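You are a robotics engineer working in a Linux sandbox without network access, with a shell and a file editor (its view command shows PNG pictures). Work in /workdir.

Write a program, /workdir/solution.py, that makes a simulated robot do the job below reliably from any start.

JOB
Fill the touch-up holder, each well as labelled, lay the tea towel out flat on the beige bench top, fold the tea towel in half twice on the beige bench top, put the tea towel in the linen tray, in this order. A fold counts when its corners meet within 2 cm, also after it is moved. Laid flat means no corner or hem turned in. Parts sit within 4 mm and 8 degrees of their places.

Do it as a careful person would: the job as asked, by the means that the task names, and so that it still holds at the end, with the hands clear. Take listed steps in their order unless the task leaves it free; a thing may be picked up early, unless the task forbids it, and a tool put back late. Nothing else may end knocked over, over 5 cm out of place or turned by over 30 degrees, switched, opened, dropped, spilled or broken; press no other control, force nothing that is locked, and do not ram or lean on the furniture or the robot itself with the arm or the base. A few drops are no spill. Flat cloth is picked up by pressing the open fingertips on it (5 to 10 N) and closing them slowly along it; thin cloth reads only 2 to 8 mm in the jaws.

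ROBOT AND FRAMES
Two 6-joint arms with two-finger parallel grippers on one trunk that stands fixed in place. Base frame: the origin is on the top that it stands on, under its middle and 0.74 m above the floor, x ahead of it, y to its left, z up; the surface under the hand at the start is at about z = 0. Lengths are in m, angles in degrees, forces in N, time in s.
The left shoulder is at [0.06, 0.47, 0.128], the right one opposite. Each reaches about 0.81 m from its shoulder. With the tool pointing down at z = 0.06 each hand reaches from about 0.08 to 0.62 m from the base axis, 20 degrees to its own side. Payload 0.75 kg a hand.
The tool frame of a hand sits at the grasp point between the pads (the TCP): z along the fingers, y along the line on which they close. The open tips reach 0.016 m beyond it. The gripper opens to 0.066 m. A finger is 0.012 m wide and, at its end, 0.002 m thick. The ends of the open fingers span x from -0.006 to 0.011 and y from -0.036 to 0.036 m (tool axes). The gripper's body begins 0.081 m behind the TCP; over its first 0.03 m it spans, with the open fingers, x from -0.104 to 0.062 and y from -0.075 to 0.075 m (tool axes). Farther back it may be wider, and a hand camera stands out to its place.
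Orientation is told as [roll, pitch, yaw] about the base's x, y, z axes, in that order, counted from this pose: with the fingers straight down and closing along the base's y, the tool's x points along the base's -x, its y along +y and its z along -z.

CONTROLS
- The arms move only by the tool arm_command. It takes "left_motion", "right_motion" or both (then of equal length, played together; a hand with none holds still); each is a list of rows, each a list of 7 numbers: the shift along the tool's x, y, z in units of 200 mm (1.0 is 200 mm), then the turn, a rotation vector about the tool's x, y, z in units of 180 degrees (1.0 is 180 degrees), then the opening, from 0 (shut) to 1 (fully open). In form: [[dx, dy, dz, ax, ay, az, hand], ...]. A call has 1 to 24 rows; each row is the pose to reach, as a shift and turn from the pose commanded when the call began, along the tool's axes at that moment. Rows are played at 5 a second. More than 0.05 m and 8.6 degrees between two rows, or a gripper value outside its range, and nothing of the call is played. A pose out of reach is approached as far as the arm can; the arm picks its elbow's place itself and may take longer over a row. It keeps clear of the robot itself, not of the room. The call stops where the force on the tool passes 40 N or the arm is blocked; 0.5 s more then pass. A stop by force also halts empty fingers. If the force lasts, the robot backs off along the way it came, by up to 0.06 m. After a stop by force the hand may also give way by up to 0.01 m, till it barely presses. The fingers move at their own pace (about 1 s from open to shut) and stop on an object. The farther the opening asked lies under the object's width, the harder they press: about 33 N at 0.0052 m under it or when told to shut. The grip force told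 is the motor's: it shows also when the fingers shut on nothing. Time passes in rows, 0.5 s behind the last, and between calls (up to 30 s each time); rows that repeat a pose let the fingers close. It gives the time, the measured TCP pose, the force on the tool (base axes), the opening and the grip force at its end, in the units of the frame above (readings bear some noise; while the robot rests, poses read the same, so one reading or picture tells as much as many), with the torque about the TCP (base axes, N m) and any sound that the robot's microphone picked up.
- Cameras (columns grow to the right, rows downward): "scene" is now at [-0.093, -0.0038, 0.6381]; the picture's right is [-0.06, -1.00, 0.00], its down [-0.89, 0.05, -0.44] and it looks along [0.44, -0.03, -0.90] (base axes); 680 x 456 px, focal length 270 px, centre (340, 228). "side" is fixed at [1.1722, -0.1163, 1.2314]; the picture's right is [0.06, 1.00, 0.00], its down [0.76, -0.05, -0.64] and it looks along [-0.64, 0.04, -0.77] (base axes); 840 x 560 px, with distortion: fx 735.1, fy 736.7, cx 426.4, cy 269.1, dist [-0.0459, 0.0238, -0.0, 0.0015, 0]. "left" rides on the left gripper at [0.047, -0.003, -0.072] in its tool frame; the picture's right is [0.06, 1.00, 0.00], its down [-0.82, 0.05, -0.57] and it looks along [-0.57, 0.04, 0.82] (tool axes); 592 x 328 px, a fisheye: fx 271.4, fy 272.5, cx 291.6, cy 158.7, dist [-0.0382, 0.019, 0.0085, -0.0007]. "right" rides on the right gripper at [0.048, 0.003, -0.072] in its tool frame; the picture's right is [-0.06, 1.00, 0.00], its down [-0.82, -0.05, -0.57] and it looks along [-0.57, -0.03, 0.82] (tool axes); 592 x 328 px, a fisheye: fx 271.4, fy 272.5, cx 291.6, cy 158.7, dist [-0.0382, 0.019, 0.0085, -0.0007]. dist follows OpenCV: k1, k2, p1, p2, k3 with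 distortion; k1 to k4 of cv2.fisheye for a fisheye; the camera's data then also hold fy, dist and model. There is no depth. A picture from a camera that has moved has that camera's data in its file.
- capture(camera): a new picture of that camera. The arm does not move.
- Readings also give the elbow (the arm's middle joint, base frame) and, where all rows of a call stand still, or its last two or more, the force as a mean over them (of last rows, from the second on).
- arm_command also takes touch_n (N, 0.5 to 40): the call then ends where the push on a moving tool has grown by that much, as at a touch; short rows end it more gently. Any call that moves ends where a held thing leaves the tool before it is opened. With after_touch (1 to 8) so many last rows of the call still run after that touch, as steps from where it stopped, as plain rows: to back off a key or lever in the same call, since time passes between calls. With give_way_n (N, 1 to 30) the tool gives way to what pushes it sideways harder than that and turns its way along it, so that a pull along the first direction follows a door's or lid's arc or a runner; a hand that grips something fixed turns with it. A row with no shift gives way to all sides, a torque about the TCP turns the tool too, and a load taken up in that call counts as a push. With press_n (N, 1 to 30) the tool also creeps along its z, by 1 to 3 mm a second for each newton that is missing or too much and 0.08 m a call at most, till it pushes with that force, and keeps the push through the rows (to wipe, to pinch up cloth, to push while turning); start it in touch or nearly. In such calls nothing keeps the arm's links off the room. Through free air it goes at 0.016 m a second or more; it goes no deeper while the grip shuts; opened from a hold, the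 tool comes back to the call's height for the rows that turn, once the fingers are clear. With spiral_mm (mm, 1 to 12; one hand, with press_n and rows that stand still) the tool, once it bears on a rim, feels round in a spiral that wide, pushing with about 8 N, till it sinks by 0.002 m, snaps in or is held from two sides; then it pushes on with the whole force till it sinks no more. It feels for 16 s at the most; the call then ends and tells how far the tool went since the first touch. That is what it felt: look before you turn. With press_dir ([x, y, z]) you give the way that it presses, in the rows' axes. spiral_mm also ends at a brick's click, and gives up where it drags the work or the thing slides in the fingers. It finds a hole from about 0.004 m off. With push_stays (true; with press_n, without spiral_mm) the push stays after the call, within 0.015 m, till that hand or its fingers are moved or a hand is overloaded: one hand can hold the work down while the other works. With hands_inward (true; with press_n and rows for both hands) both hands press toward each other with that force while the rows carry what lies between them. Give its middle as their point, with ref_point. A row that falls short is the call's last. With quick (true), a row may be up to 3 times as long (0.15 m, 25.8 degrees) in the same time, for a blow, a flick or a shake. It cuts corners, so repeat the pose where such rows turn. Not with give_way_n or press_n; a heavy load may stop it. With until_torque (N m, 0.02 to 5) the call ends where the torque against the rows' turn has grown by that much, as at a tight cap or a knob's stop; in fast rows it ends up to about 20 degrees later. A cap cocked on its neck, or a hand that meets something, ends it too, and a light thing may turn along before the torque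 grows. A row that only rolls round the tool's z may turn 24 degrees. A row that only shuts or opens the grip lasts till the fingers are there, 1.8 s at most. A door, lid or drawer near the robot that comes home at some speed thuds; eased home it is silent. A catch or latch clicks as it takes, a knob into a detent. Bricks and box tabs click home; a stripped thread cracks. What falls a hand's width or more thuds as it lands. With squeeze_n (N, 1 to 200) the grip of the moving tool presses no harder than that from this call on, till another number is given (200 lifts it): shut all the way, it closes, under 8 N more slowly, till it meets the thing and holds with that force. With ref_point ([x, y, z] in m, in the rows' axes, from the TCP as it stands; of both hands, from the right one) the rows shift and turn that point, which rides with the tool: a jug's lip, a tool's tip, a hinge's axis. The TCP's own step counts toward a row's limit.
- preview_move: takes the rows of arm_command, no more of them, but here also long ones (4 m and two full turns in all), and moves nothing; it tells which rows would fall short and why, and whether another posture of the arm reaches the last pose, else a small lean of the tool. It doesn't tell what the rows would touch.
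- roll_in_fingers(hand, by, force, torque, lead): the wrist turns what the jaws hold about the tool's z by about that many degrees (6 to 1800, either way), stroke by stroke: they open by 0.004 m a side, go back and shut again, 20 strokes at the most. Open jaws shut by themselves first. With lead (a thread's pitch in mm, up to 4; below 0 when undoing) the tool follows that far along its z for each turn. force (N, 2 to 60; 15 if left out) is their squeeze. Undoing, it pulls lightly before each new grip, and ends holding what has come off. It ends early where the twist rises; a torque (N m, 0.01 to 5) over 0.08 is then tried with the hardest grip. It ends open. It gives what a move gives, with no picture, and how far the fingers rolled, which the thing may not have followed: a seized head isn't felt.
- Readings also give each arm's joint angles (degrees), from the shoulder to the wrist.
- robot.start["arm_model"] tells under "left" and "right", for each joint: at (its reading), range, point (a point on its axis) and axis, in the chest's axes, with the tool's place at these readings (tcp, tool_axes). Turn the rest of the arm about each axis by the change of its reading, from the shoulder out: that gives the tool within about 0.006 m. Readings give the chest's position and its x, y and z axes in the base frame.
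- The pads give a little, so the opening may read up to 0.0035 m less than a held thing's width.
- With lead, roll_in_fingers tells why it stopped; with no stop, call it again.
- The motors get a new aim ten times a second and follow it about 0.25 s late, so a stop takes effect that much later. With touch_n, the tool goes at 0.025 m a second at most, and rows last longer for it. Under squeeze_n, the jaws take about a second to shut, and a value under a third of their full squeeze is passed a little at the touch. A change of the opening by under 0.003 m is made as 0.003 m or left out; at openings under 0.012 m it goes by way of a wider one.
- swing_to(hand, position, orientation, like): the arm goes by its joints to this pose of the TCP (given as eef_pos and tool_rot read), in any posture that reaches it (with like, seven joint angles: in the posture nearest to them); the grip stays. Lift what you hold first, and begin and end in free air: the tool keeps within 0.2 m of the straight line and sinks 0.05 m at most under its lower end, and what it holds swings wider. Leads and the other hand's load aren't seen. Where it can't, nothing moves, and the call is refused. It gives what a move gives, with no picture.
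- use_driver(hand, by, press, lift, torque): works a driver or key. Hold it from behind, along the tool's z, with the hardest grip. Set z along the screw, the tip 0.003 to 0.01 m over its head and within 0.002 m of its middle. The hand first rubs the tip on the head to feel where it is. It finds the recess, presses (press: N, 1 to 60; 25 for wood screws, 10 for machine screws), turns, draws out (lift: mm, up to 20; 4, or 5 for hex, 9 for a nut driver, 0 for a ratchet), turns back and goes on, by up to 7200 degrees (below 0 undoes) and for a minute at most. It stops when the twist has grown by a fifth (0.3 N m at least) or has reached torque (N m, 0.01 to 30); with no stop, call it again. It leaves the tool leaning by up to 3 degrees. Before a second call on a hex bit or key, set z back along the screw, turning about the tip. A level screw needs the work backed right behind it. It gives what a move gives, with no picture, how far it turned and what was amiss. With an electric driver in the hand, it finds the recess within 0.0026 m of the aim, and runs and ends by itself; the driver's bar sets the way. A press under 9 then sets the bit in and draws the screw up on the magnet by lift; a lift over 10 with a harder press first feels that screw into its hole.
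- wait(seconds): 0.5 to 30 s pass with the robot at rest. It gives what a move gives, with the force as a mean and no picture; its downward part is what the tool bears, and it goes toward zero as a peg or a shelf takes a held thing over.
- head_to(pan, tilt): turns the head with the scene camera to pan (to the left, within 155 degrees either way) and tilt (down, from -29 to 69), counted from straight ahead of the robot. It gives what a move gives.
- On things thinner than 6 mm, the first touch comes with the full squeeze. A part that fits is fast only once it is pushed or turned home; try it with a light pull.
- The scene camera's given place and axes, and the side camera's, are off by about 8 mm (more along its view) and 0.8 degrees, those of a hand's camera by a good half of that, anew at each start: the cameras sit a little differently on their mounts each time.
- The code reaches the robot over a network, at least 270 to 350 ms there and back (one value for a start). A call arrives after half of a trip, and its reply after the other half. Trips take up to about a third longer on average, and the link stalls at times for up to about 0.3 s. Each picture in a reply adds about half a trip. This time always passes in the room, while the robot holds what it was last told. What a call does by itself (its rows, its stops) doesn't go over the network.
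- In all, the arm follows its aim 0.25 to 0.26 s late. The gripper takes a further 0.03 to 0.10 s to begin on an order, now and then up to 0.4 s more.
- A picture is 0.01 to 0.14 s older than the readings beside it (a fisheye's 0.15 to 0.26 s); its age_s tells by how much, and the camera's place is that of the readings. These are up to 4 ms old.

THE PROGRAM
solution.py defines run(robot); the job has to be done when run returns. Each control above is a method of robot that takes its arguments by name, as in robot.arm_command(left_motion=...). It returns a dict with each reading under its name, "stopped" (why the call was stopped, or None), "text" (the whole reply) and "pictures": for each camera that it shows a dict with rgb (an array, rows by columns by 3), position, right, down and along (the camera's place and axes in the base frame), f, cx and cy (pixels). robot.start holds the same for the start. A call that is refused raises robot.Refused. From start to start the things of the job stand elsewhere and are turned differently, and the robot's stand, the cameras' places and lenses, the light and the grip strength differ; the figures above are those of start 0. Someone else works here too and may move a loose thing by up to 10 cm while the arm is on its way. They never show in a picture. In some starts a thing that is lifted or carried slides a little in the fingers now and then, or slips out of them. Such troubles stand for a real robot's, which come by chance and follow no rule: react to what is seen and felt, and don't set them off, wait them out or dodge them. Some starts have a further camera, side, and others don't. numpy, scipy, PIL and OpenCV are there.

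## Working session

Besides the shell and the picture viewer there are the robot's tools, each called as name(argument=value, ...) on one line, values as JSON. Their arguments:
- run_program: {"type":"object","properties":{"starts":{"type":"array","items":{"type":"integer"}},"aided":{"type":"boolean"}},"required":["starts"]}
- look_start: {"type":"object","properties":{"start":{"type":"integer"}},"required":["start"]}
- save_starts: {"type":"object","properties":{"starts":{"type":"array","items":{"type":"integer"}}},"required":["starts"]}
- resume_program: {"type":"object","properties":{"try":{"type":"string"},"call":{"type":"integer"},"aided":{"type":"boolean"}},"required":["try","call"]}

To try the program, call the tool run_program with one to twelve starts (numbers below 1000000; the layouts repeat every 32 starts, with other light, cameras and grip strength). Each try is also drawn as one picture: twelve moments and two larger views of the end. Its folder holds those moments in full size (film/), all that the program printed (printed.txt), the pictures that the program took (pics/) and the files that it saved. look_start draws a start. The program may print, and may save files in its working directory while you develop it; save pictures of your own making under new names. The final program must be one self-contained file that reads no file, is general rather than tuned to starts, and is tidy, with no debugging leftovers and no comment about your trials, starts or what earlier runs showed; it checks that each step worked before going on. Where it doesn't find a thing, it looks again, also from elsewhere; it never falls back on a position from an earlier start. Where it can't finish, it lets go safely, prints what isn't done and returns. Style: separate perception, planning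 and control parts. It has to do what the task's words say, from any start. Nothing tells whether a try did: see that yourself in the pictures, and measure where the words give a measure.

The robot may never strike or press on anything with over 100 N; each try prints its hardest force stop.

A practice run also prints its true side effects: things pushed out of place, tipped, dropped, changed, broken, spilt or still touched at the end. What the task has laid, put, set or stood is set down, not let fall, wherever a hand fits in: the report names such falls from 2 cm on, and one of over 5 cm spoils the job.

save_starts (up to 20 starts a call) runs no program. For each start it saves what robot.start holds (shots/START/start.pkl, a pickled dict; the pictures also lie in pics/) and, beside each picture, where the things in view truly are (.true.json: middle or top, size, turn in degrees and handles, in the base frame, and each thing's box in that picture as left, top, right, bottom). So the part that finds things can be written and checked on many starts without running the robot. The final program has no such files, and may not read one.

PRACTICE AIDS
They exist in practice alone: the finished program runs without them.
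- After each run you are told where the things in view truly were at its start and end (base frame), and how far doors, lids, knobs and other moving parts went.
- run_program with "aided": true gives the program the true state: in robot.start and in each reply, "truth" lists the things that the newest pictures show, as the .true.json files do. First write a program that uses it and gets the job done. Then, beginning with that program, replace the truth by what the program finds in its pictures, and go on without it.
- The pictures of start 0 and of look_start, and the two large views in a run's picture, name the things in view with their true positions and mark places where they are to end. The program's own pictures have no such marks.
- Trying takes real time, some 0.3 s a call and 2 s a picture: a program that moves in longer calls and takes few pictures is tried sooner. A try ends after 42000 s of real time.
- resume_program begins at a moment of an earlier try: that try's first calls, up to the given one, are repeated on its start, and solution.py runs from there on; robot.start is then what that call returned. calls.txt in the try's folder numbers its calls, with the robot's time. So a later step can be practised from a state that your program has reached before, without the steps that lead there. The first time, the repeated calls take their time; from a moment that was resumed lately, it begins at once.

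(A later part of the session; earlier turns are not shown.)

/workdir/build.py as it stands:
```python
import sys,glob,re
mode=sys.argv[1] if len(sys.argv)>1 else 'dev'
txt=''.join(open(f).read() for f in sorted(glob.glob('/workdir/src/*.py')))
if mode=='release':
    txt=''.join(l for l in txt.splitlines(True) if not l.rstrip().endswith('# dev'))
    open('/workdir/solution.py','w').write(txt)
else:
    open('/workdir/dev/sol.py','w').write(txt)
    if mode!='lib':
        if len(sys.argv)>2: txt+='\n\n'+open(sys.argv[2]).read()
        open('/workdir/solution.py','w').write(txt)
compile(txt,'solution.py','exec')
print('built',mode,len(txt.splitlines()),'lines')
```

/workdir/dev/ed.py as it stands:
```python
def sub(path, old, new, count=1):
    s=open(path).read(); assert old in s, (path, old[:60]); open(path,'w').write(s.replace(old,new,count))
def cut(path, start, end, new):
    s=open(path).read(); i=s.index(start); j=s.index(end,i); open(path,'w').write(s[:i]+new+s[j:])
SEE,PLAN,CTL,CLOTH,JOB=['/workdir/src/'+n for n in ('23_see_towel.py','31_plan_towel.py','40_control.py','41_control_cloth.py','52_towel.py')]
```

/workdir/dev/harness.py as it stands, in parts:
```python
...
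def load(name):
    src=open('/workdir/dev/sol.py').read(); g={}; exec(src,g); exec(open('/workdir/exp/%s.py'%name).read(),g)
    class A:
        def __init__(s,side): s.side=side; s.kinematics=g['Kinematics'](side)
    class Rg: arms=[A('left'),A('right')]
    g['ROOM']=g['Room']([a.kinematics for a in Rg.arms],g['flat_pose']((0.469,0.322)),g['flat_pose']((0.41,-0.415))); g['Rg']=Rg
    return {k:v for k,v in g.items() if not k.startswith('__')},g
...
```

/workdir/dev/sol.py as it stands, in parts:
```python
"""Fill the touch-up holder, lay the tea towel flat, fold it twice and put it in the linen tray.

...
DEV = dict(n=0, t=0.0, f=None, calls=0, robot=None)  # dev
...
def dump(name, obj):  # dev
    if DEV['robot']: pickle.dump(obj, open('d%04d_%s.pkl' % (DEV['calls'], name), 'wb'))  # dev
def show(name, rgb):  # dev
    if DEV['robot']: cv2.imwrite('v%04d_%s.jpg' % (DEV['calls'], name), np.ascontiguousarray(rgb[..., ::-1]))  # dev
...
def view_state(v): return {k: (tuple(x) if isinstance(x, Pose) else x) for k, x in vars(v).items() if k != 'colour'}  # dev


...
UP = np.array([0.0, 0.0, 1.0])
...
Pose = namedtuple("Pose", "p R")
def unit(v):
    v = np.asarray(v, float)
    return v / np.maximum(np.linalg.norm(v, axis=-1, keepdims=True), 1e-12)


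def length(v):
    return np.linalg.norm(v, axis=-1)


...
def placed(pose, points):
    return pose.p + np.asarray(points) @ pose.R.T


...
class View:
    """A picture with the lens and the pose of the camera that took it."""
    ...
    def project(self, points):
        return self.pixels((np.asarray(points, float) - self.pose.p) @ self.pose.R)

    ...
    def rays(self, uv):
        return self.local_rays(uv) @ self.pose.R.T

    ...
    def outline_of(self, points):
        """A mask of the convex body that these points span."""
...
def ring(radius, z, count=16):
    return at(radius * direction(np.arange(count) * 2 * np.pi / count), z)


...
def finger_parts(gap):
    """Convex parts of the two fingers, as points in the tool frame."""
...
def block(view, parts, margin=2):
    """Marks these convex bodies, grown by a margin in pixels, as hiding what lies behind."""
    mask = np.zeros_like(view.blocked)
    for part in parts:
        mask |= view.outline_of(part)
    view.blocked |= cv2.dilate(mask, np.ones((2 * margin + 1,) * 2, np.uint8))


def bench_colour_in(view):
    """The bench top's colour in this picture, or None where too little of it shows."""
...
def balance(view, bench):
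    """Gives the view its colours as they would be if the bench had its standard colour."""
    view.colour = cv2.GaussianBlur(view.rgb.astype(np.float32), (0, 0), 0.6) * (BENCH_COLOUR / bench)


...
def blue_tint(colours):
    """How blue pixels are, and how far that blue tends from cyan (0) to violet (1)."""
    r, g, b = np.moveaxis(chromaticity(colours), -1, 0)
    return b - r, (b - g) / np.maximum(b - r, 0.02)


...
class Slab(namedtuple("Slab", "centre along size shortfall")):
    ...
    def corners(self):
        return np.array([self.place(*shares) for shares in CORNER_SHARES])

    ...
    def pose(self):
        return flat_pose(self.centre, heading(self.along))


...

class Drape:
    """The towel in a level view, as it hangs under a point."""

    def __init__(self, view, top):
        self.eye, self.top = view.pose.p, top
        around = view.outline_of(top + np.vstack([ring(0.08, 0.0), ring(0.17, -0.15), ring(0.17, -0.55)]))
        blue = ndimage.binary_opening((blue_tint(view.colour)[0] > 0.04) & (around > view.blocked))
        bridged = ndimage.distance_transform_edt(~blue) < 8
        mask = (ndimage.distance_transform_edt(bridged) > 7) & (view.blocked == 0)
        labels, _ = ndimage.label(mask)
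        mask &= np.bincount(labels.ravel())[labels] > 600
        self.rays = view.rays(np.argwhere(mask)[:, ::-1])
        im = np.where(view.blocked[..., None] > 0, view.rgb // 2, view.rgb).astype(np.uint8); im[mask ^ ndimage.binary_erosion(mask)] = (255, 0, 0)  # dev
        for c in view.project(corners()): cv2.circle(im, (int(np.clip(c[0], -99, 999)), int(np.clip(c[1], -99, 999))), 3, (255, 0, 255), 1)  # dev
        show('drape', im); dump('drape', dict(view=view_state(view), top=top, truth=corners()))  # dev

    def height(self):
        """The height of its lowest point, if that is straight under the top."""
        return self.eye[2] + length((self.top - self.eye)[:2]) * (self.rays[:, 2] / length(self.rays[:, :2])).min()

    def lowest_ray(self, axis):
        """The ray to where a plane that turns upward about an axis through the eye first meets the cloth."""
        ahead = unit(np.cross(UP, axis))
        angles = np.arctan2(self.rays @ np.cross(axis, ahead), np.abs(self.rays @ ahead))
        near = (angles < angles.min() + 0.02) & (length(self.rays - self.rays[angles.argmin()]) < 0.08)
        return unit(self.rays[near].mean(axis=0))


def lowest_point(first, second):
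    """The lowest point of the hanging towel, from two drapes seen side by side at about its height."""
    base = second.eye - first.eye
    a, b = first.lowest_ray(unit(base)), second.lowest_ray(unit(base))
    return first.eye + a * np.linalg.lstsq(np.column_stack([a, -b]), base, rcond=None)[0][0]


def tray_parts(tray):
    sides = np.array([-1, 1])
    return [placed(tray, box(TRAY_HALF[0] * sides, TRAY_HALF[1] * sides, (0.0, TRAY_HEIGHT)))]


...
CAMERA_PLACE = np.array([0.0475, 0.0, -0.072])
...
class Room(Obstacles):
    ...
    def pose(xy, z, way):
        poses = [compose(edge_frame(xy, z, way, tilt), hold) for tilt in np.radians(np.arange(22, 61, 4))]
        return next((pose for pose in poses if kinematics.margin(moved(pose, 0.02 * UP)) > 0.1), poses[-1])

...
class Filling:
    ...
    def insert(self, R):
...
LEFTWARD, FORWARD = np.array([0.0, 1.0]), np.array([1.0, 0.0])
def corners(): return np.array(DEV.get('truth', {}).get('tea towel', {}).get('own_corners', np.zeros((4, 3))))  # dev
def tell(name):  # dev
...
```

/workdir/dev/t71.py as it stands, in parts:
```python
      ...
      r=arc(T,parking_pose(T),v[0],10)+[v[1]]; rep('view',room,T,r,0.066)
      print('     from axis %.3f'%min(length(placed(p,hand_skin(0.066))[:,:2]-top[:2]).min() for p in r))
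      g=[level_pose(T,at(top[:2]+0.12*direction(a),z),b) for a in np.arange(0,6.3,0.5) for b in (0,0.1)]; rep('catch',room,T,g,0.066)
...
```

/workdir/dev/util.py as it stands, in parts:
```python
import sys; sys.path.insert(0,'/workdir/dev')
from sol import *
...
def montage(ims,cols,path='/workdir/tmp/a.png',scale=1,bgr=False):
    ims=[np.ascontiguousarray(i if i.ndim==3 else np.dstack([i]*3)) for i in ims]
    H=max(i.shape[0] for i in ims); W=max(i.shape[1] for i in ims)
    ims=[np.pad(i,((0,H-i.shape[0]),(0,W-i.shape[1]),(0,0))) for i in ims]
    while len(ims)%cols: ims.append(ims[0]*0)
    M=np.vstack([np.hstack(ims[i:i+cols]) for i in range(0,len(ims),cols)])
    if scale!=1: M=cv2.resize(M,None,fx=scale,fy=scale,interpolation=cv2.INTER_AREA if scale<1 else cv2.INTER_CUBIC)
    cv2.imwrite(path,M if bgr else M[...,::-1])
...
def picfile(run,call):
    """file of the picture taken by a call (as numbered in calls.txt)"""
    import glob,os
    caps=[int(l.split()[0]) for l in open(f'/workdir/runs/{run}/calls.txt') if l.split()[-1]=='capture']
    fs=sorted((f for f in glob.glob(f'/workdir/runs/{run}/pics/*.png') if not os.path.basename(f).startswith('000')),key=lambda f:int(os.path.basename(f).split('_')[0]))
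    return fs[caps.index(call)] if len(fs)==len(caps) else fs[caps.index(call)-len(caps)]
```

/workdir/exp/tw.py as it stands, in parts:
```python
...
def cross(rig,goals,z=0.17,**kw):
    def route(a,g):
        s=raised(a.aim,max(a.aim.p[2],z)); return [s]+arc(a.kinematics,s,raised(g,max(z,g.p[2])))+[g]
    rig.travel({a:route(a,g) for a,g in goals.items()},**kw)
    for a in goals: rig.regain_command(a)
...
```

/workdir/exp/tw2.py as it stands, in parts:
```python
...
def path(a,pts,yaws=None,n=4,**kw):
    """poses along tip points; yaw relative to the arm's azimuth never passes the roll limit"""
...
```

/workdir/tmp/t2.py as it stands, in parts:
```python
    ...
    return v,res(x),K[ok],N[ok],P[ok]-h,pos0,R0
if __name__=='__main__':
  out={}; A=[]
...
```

View /workdir/tmp/a.png

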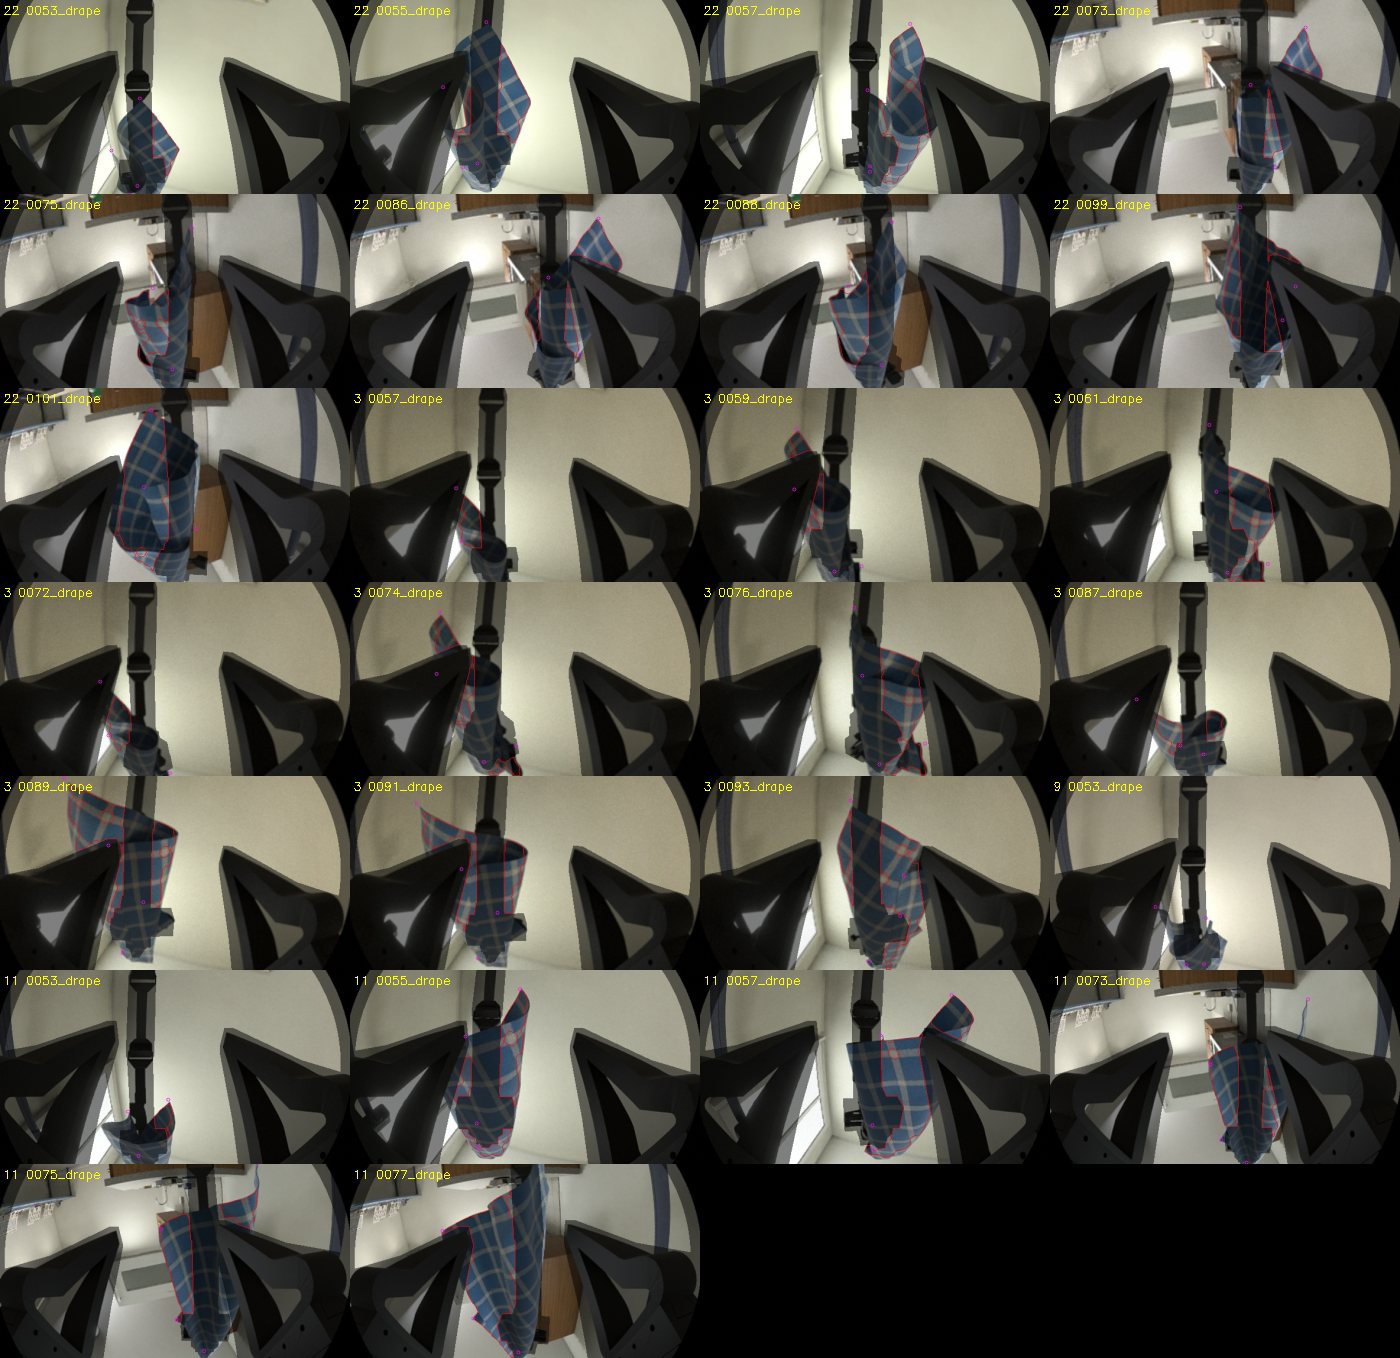

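```bash
cd /workdir && cat dev/util.py | head -50; ls runs/078_start3/pics | head -40 | tr '\n' ' '; cat > dev/t72.py <<'E'
import sys,glob,json,pickle; sys.path.insert(0,'/workdir/dev')
from sol import *
from util import montage
def view_of(st):
    v=View.__new__(View); v.__dict__.update(st); v.pose=Pose(*st['pose']); v.given=Pose(*st['given']); return v
def bench_of(run,cam):
    cs=[]
    for f in sorted(glob.glob(run+'/pics/*_%s.png'%cam))[2:9]:
        j=json.load(open(f[:-4]+'.json')); j['rgb']=cv2.imread(f)[...,::-1]; c=bench_colour_in(View(j))
        if c is not None: cs.append(c)
    return np.median(cs,axis=0)
def drapes(pat):
  for run in sorted(glob.glob('/workdir/runs/'+pat)):
    B={}
    for f in sorted(glob.glob(run+'/d*_drape.pkl')):
        d=pickle.load(open(f,'rb')); v=view_of(d['view']); cam='left' if v.pose.R[1,2]<0 else 'right'
        if cam not in B: B[cam]=bench_of(run,cam)
        balance(v,B[cam]); yield run.split('start')[-1]+' '+f[-14:-10],v,d
if __name__=='__main__':
    ims=[]
    for i,(n,v,d) in enumerate(drapes('078*')):
        if i%7!=2: continue
        b,vi=blue_tint(v.colour); im=np.clip(v.colour,0,255).astype(np.uint8); m=np.clip(np.stack([(b>0.04)*vi*255,128+b*600,(b>0.04)*255],-1),0,255).astype(np.uint8)
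        cv2.putText(im,n,(3,14),0,0.5,(255,255,0),1); ims+=[cv2.resize(x,(350,194)) for x in (im,m)]
    montage(ims,4)
E
python3 dev/t72.py
```

```text
import sys; sys.path.insert(0,'/workdir/dev')
from sol import *
import json,glob
NAMES=['cleaner bottle', 'swab tube', 'cavity paint pot', 'primer pot', 'thinner bottle', 'polish jar', 'grease pot', 'brush tube', 'sanding paste pot']
def start(s):
    st=pickle.load(open(f'/workdir/shots/{s}/start.pkl','rb')); th={}
    for f in glob.glob(f'/workdir/shots/{s}/pics/*.true.json'):
        for t in json.load(open(f))['things']: th[t['name']]=t
    return st,th
def rpy(v): return Rotation.from_euler('xyz',v,degrees=True).as_matrix()@FINGERS_DOWN
def montage(ims,cols,path='/workdir/tmp/a.png',scale=1,bgr=False):
    ims=[np.ascontiguousarray(i if i.ndim==3 else np.dstack([i]*3)) for i in ims]
    H=max(i.shape[0] for i in ims); W=max(i.shape[1] for i in ims)
    ims=[np.pad(i,((0,H-i.shape[0]),(0,W-i.shape[1]),(0,0))) for i in ims]
    while len(ims)%cols: ims.append(ims[0]*0)
    M=np.vstack([np.hstack(ims[i:i+cols]) for i in range(0,len(ims),cols)])
    if scale!=1: M=cv2.resize(M,None,fx=scale,fy=scale,interpolation=cv2.INTER_AREA if scale<1 else cv2.INTER_CUBIC)
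    cv2.imwrite(path,M if bgr else M[...,::-1])
def mkview(d):
    v=View.__new__(View)
    for k,x in d.items(): setattr(v,k,Pose(*x) if isinstance(x,tuple) else x)
    b=bench_colour_in(v); balance(v,BENCH_COLOUR if b is None else b); return v
KN={k.name:k for k in KINDS}
def picfile(run,call):
    """file of the picture taken by a call (as numbered in calls.txt)"""
    import glob,os
    caps=[int(l.split()[0]) for l in open(f'/workdir/runs/{run}/calls.txt') if l.split()[-1]=='capture']
    fs=sorted((f for f in glob.glob(f'/workdir/runs/{run}/pics/*.png') if not os.path.basename(f).startswith('000')),key=lambda f:int(os.path.basename(f).split('_')[0]))
    return fs[caps.index(call)] if len(fs)==len(caps) else fs[caps.index(call)-len(caps)]
000_left.json 000_left.png 000_right.json 000_right.png 000_scene.json 000_scene.png 000_side.json 000_side.png 006_scene.json 006_scene.png 008_left.json 008_left.png 011_left.json 011_left.png 013_left.json 013_left.png 016_left.json 016_left.png 018_left.json 018_left.png 021_left.json 021_left.png 023_left.json 023_left.png 026_left.json 026_left.png 028_left.json 028_left.png 032_right.json 032_right.png 035_right.json 035_right.png 037_right.json 037_right.png 040_right.json 040_right.png 042_right.json 042_right.png 045_right.json 045_right.png 
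```

View /workdir/tmp/a.png

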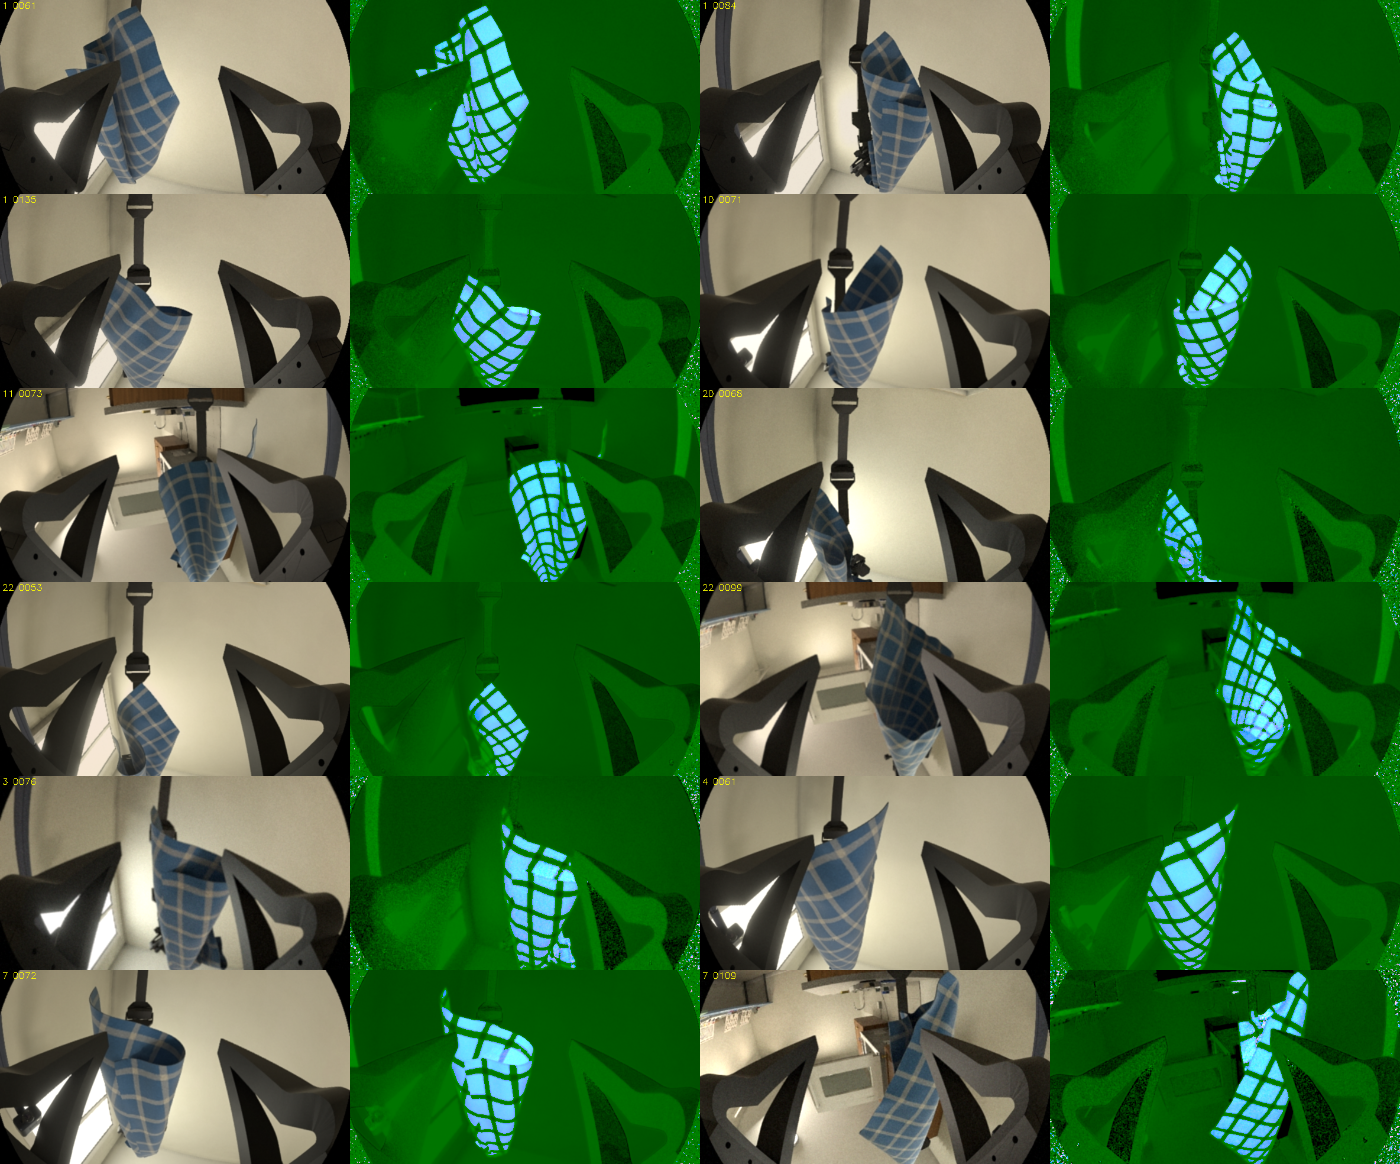

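```bash
cd /workdir && python3 - <<'E'
import sys; sys.path.insert(0,'dev')
from ed import *
cut(SEE,'class Drape:','def tray_parts(','''class Drape:
    """The towel in a level view, as it hangs under a point."""

    def __init__(self, view, top):
        self.eye, self.top = view.pose.p, top
        around = view.outline_of(top + np.vstack([ring(0.08, 0.0), ring(0.16, -0.15), ring(0.16, -0.55)]))
        blue = ndimage.gaussian_filter(blue_tint(view.colour)[0], 1.0)
        blue[around <= view.blocked] = -1.0
        labels, _ = ndimage.label(ndimage.distance_transform_edt(blue < -0.015) < 7)
        mask = (blue > -0.015) & (np.bincount(labels[blue > 0.04], minlength=labels.max() + 1)[labels] > 150)
        self.rays = view.rays(np.argwhere(mask)[:, ::-1])
        im = np.where(view.blocked[..., None] > 0, view.rgb // 2, view.rgb).astype(np.uint8); im[mask ^ ndimage.binary_erosion(mask)] = (255, 0, 0)  # dev
        for c in view.project(corners()): cv2.circle(im, (int(np.clip(c[0], -99, 999)), int(np.clip(c[1], -99, 999))), 3, (255, 0, 255), 1)  # dev
        show('drape', im); dump('drape', dict(view=view_state(view), top=top, truth=corners())); self.im = im  # dev

    def height(self):
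        """The height of its lowest point, if that is straight under the top."""
        return self.eye[2] + length((self.top - self.eye)[:2]) * (self.rays[:, 2] / length(self.rays[:, :2])).min()

    def lowest_ray(self, axis):
        """The ray to where a plane that turns upward about an axis through the eye first meets the cloth."""
        ahead = unit(np.cross(UP, axis))
        angles = np.arctan2(self.rays @ np.cross(axis, ahead), np.abs(self.rays @ ahead))
        near = (angles < angles.min() + 0.02) & (length(self.rays - self.rays[angles.argmin()]) < 0.08)
        return unit(self.rays[near].mean(axis=0))


def lowest_point(first, second):
    """The lowest point of the hanging towel from two drapes seen side by side, and how far they disagree on it."""
    base = second.eye - first.eye
    a, b = first.lowest_ray(unit(base)), second.lowest_ray(unit(base))
    along_a, along_b = np.linalg.lstsq(np.column_stack([a, -b]), base, rcond=None)[0]
    return first.eye + along_a * a, length(along_a * a - along_b * b - base)


''')
E
python3 build.py lib; cat > dev/t73.py <<'E'
from t72 import *
import sol
prev=None; ims=[]
for n,v,d in drapes('078*'):
    run='/workdir/runs/078_start'+n.split()[0]
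    rows,cols=np.indices(v.blocked.shape); v.blocked=(np.hypot(cols-v.centre[0],rows-v.centre[1])>0.48*592).astype(np.uint8)
    left=v.pose.R[1,2]<0
    Rm=np.array([[0.06 if left else -0.06,1,0],[-0.82,0.05 if left else -0.05,-0.57],[-0.57,0.04 if left else -0.03,0.82]]).T
    tool=Pose(v.pose.p-v.pose.R@Rm.T@CAMERA_PLACE,v.pose.R@Rm.T); block(v,[placed(tool,p) for p in finger_parts(0.066)],10)
    DEV['truth']={'tea towel':{'own_corners':d['truth']}}
    dr=Drape(v,d['top']); low=d['truth'][d['truth'][:,2].argmin()]
    if not len(dr.rays): print(n,'none',low); continue
    if prev and length(prev[0].top-dr.top)<0.002 and length((prev[0].eye-dr.eye)[:2])>0.07 and abs(prev[0].eye[2]-dr.eye[2])<0.03 and int(n[-4:])-prev[2]==2:
        p,miss=lowest_point(prev[0],dr); print(n,'err',((p-low)*1000).round(),'miss %.0f'%(miss*1000),'moved',((low-prev[1])*1000).round(),'over eye %.0f %.0f'%((low[2]-prev[0].eye[2])*1000,(low[2]-dr.eye[2])*1000),'from axis',((low-dr.top)*1000).round())
        if length(p-low)>0.012:
            for x in (prev[0],dr): im=cv2.resize(x.im,(350,194)); cv2.putText(im,n,(3,14),0,0.5,(255,255,0),1); ims.append(im)
    prev=(dr,low,int(n[-4:]))
montage(ims,4)
E
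cd dev && python3 t73.py
```

```text
built lib 3051 lines
1 0065 err [-11.  -4.   7.] miss 1 moved [-1.  0.  1.] over eye 1 -1 from axis [  19.   13. -345.]
1 0084 err [-6.  3.  8.] miss 0 moved [ 1. -2.  0.] over eye 4 6 from axis [ -24.  -13. -358.]
1 0099 err [ 3. 13. 12.] miss 22 moved [0. 0. 0.] over eye -23 -34 from axis [  -3.   -3. -399.]
1 0119 err [-14.  11.   7.] miss 12 moved [-1.  2.  1.] over eye -31 -41 from axis [ -32.  -65. -447.]
1 0139 err [-7. -3. 10.] miss 2 moved [3. 1. 0.] over eye -4 -13 from axis [   6.   70. -440.]
10 0058 err [ 3. -1.  2.] miss 1 moved [0. 0. 1.] over eye 17 8 from axis [  48.    2. -324.]
10 0073 err [5. 1. 3.] miss 1 moved [-1. -1.  1.] over eye 47 39 from axis [  52.  -46. -380.]
10 0091 err [-13.  42.   9.] miss 39 moved [-3.  1.  0.] over eye 18 32 from axis [  48.  -65. -459.]
11 0057 err [3. 5. 3.] miss 1 moved [0. 0. 0.] over eye -2 -11 from axis [  58.   16. -321.]
11 0077 err [ 16. -17.  21.] miss 2 moved [-2.  6.  1.] over eye -35 -45 from axis [ -81.  -23. -469.]
2 0059 none [ 0.368 -0.131  0.001]
20 0057 err [3. 1. 5.] miss 2 moved [ 0. -1.  0.] over eye 48 38 from axis [ -44.  -16. -359.]
20 0072 err [36.  7. 44.] miss 49 moved [ 1. -1.  0.] over eye 54 43 from axis [ -69.  -34. -344.]
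20 0089 err [3. 3. 6.] miss 2 moved [ 0. -1.  0.] over eye 27 21 from axis [ -52.  -48. -328.]
22 0057 err [2. 5. 4.] miss 3 moved [2. 0. 0.] over eye 6 -2 from axis [   9.   -6. -362.]
22 0075 err [ 7. -1.  5.] miss 2 moved [ 3. -4.  0.] over eye 11 22 from axis [ -72.  -23. -475.]
22 0088 err [ 7. -3.  3.] miss 1 moved [0. 0. 1.] over eye 11 14 from axis [ -79.   -6. -484.]
22 0101 err [ -5. 104.   3.] miss 1 moved [-30.   3.   1.] over eye -5 0 from axis [ -29.   58. -499.]
3 0061 err [-1. -2.  8.] miss 1 moved [0. 0. 0.] over eye 32 24 from axis [ -62.    5. -349.]
3 0076 err [-0. -1.  9.] miss 3 moved [0. 0. 0.] over eye 16 7 from axis [ -70.   13. -359.]
3 0093 err [ 1. -8. 10.] miss 1 moved [1. 1. 0.] over eye 4 4 from axis [ -48.   80. -364.]
4 0063 err [-12.  -5.  12.] miss 1 moved [0. 0. 0.] over eye -5 -5 from axis [  90.   40. -376.]
7 0057 err [-1. -0.  0.] miss 2 moved [ 0. -1.  0.] over eye 19 12 from axis [ -56.   32. -321.]
7 0074 err [ 0. -0.  2.] miss 1 moved [ 0. -1.  0.] over eye -3 -8 from axis [ -39.   30. -333.]
7 0096 err [-3.  3.  3.] miss 0 moved [-1.  0.  0.] over eye 2 10 from axis [ -41.  -61. -434.]
7 0113 err [-2.  3.  3.] miss 0 moved [-1.  0.  1.] over eye 6 15 from axis [ -22.  -63. -449.]
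7 0133 err [6. 6. 6.] miss 5 moved [ 1. -1.  0.] over eye -22 -32 from axis [ -10.   74. -472.]
```

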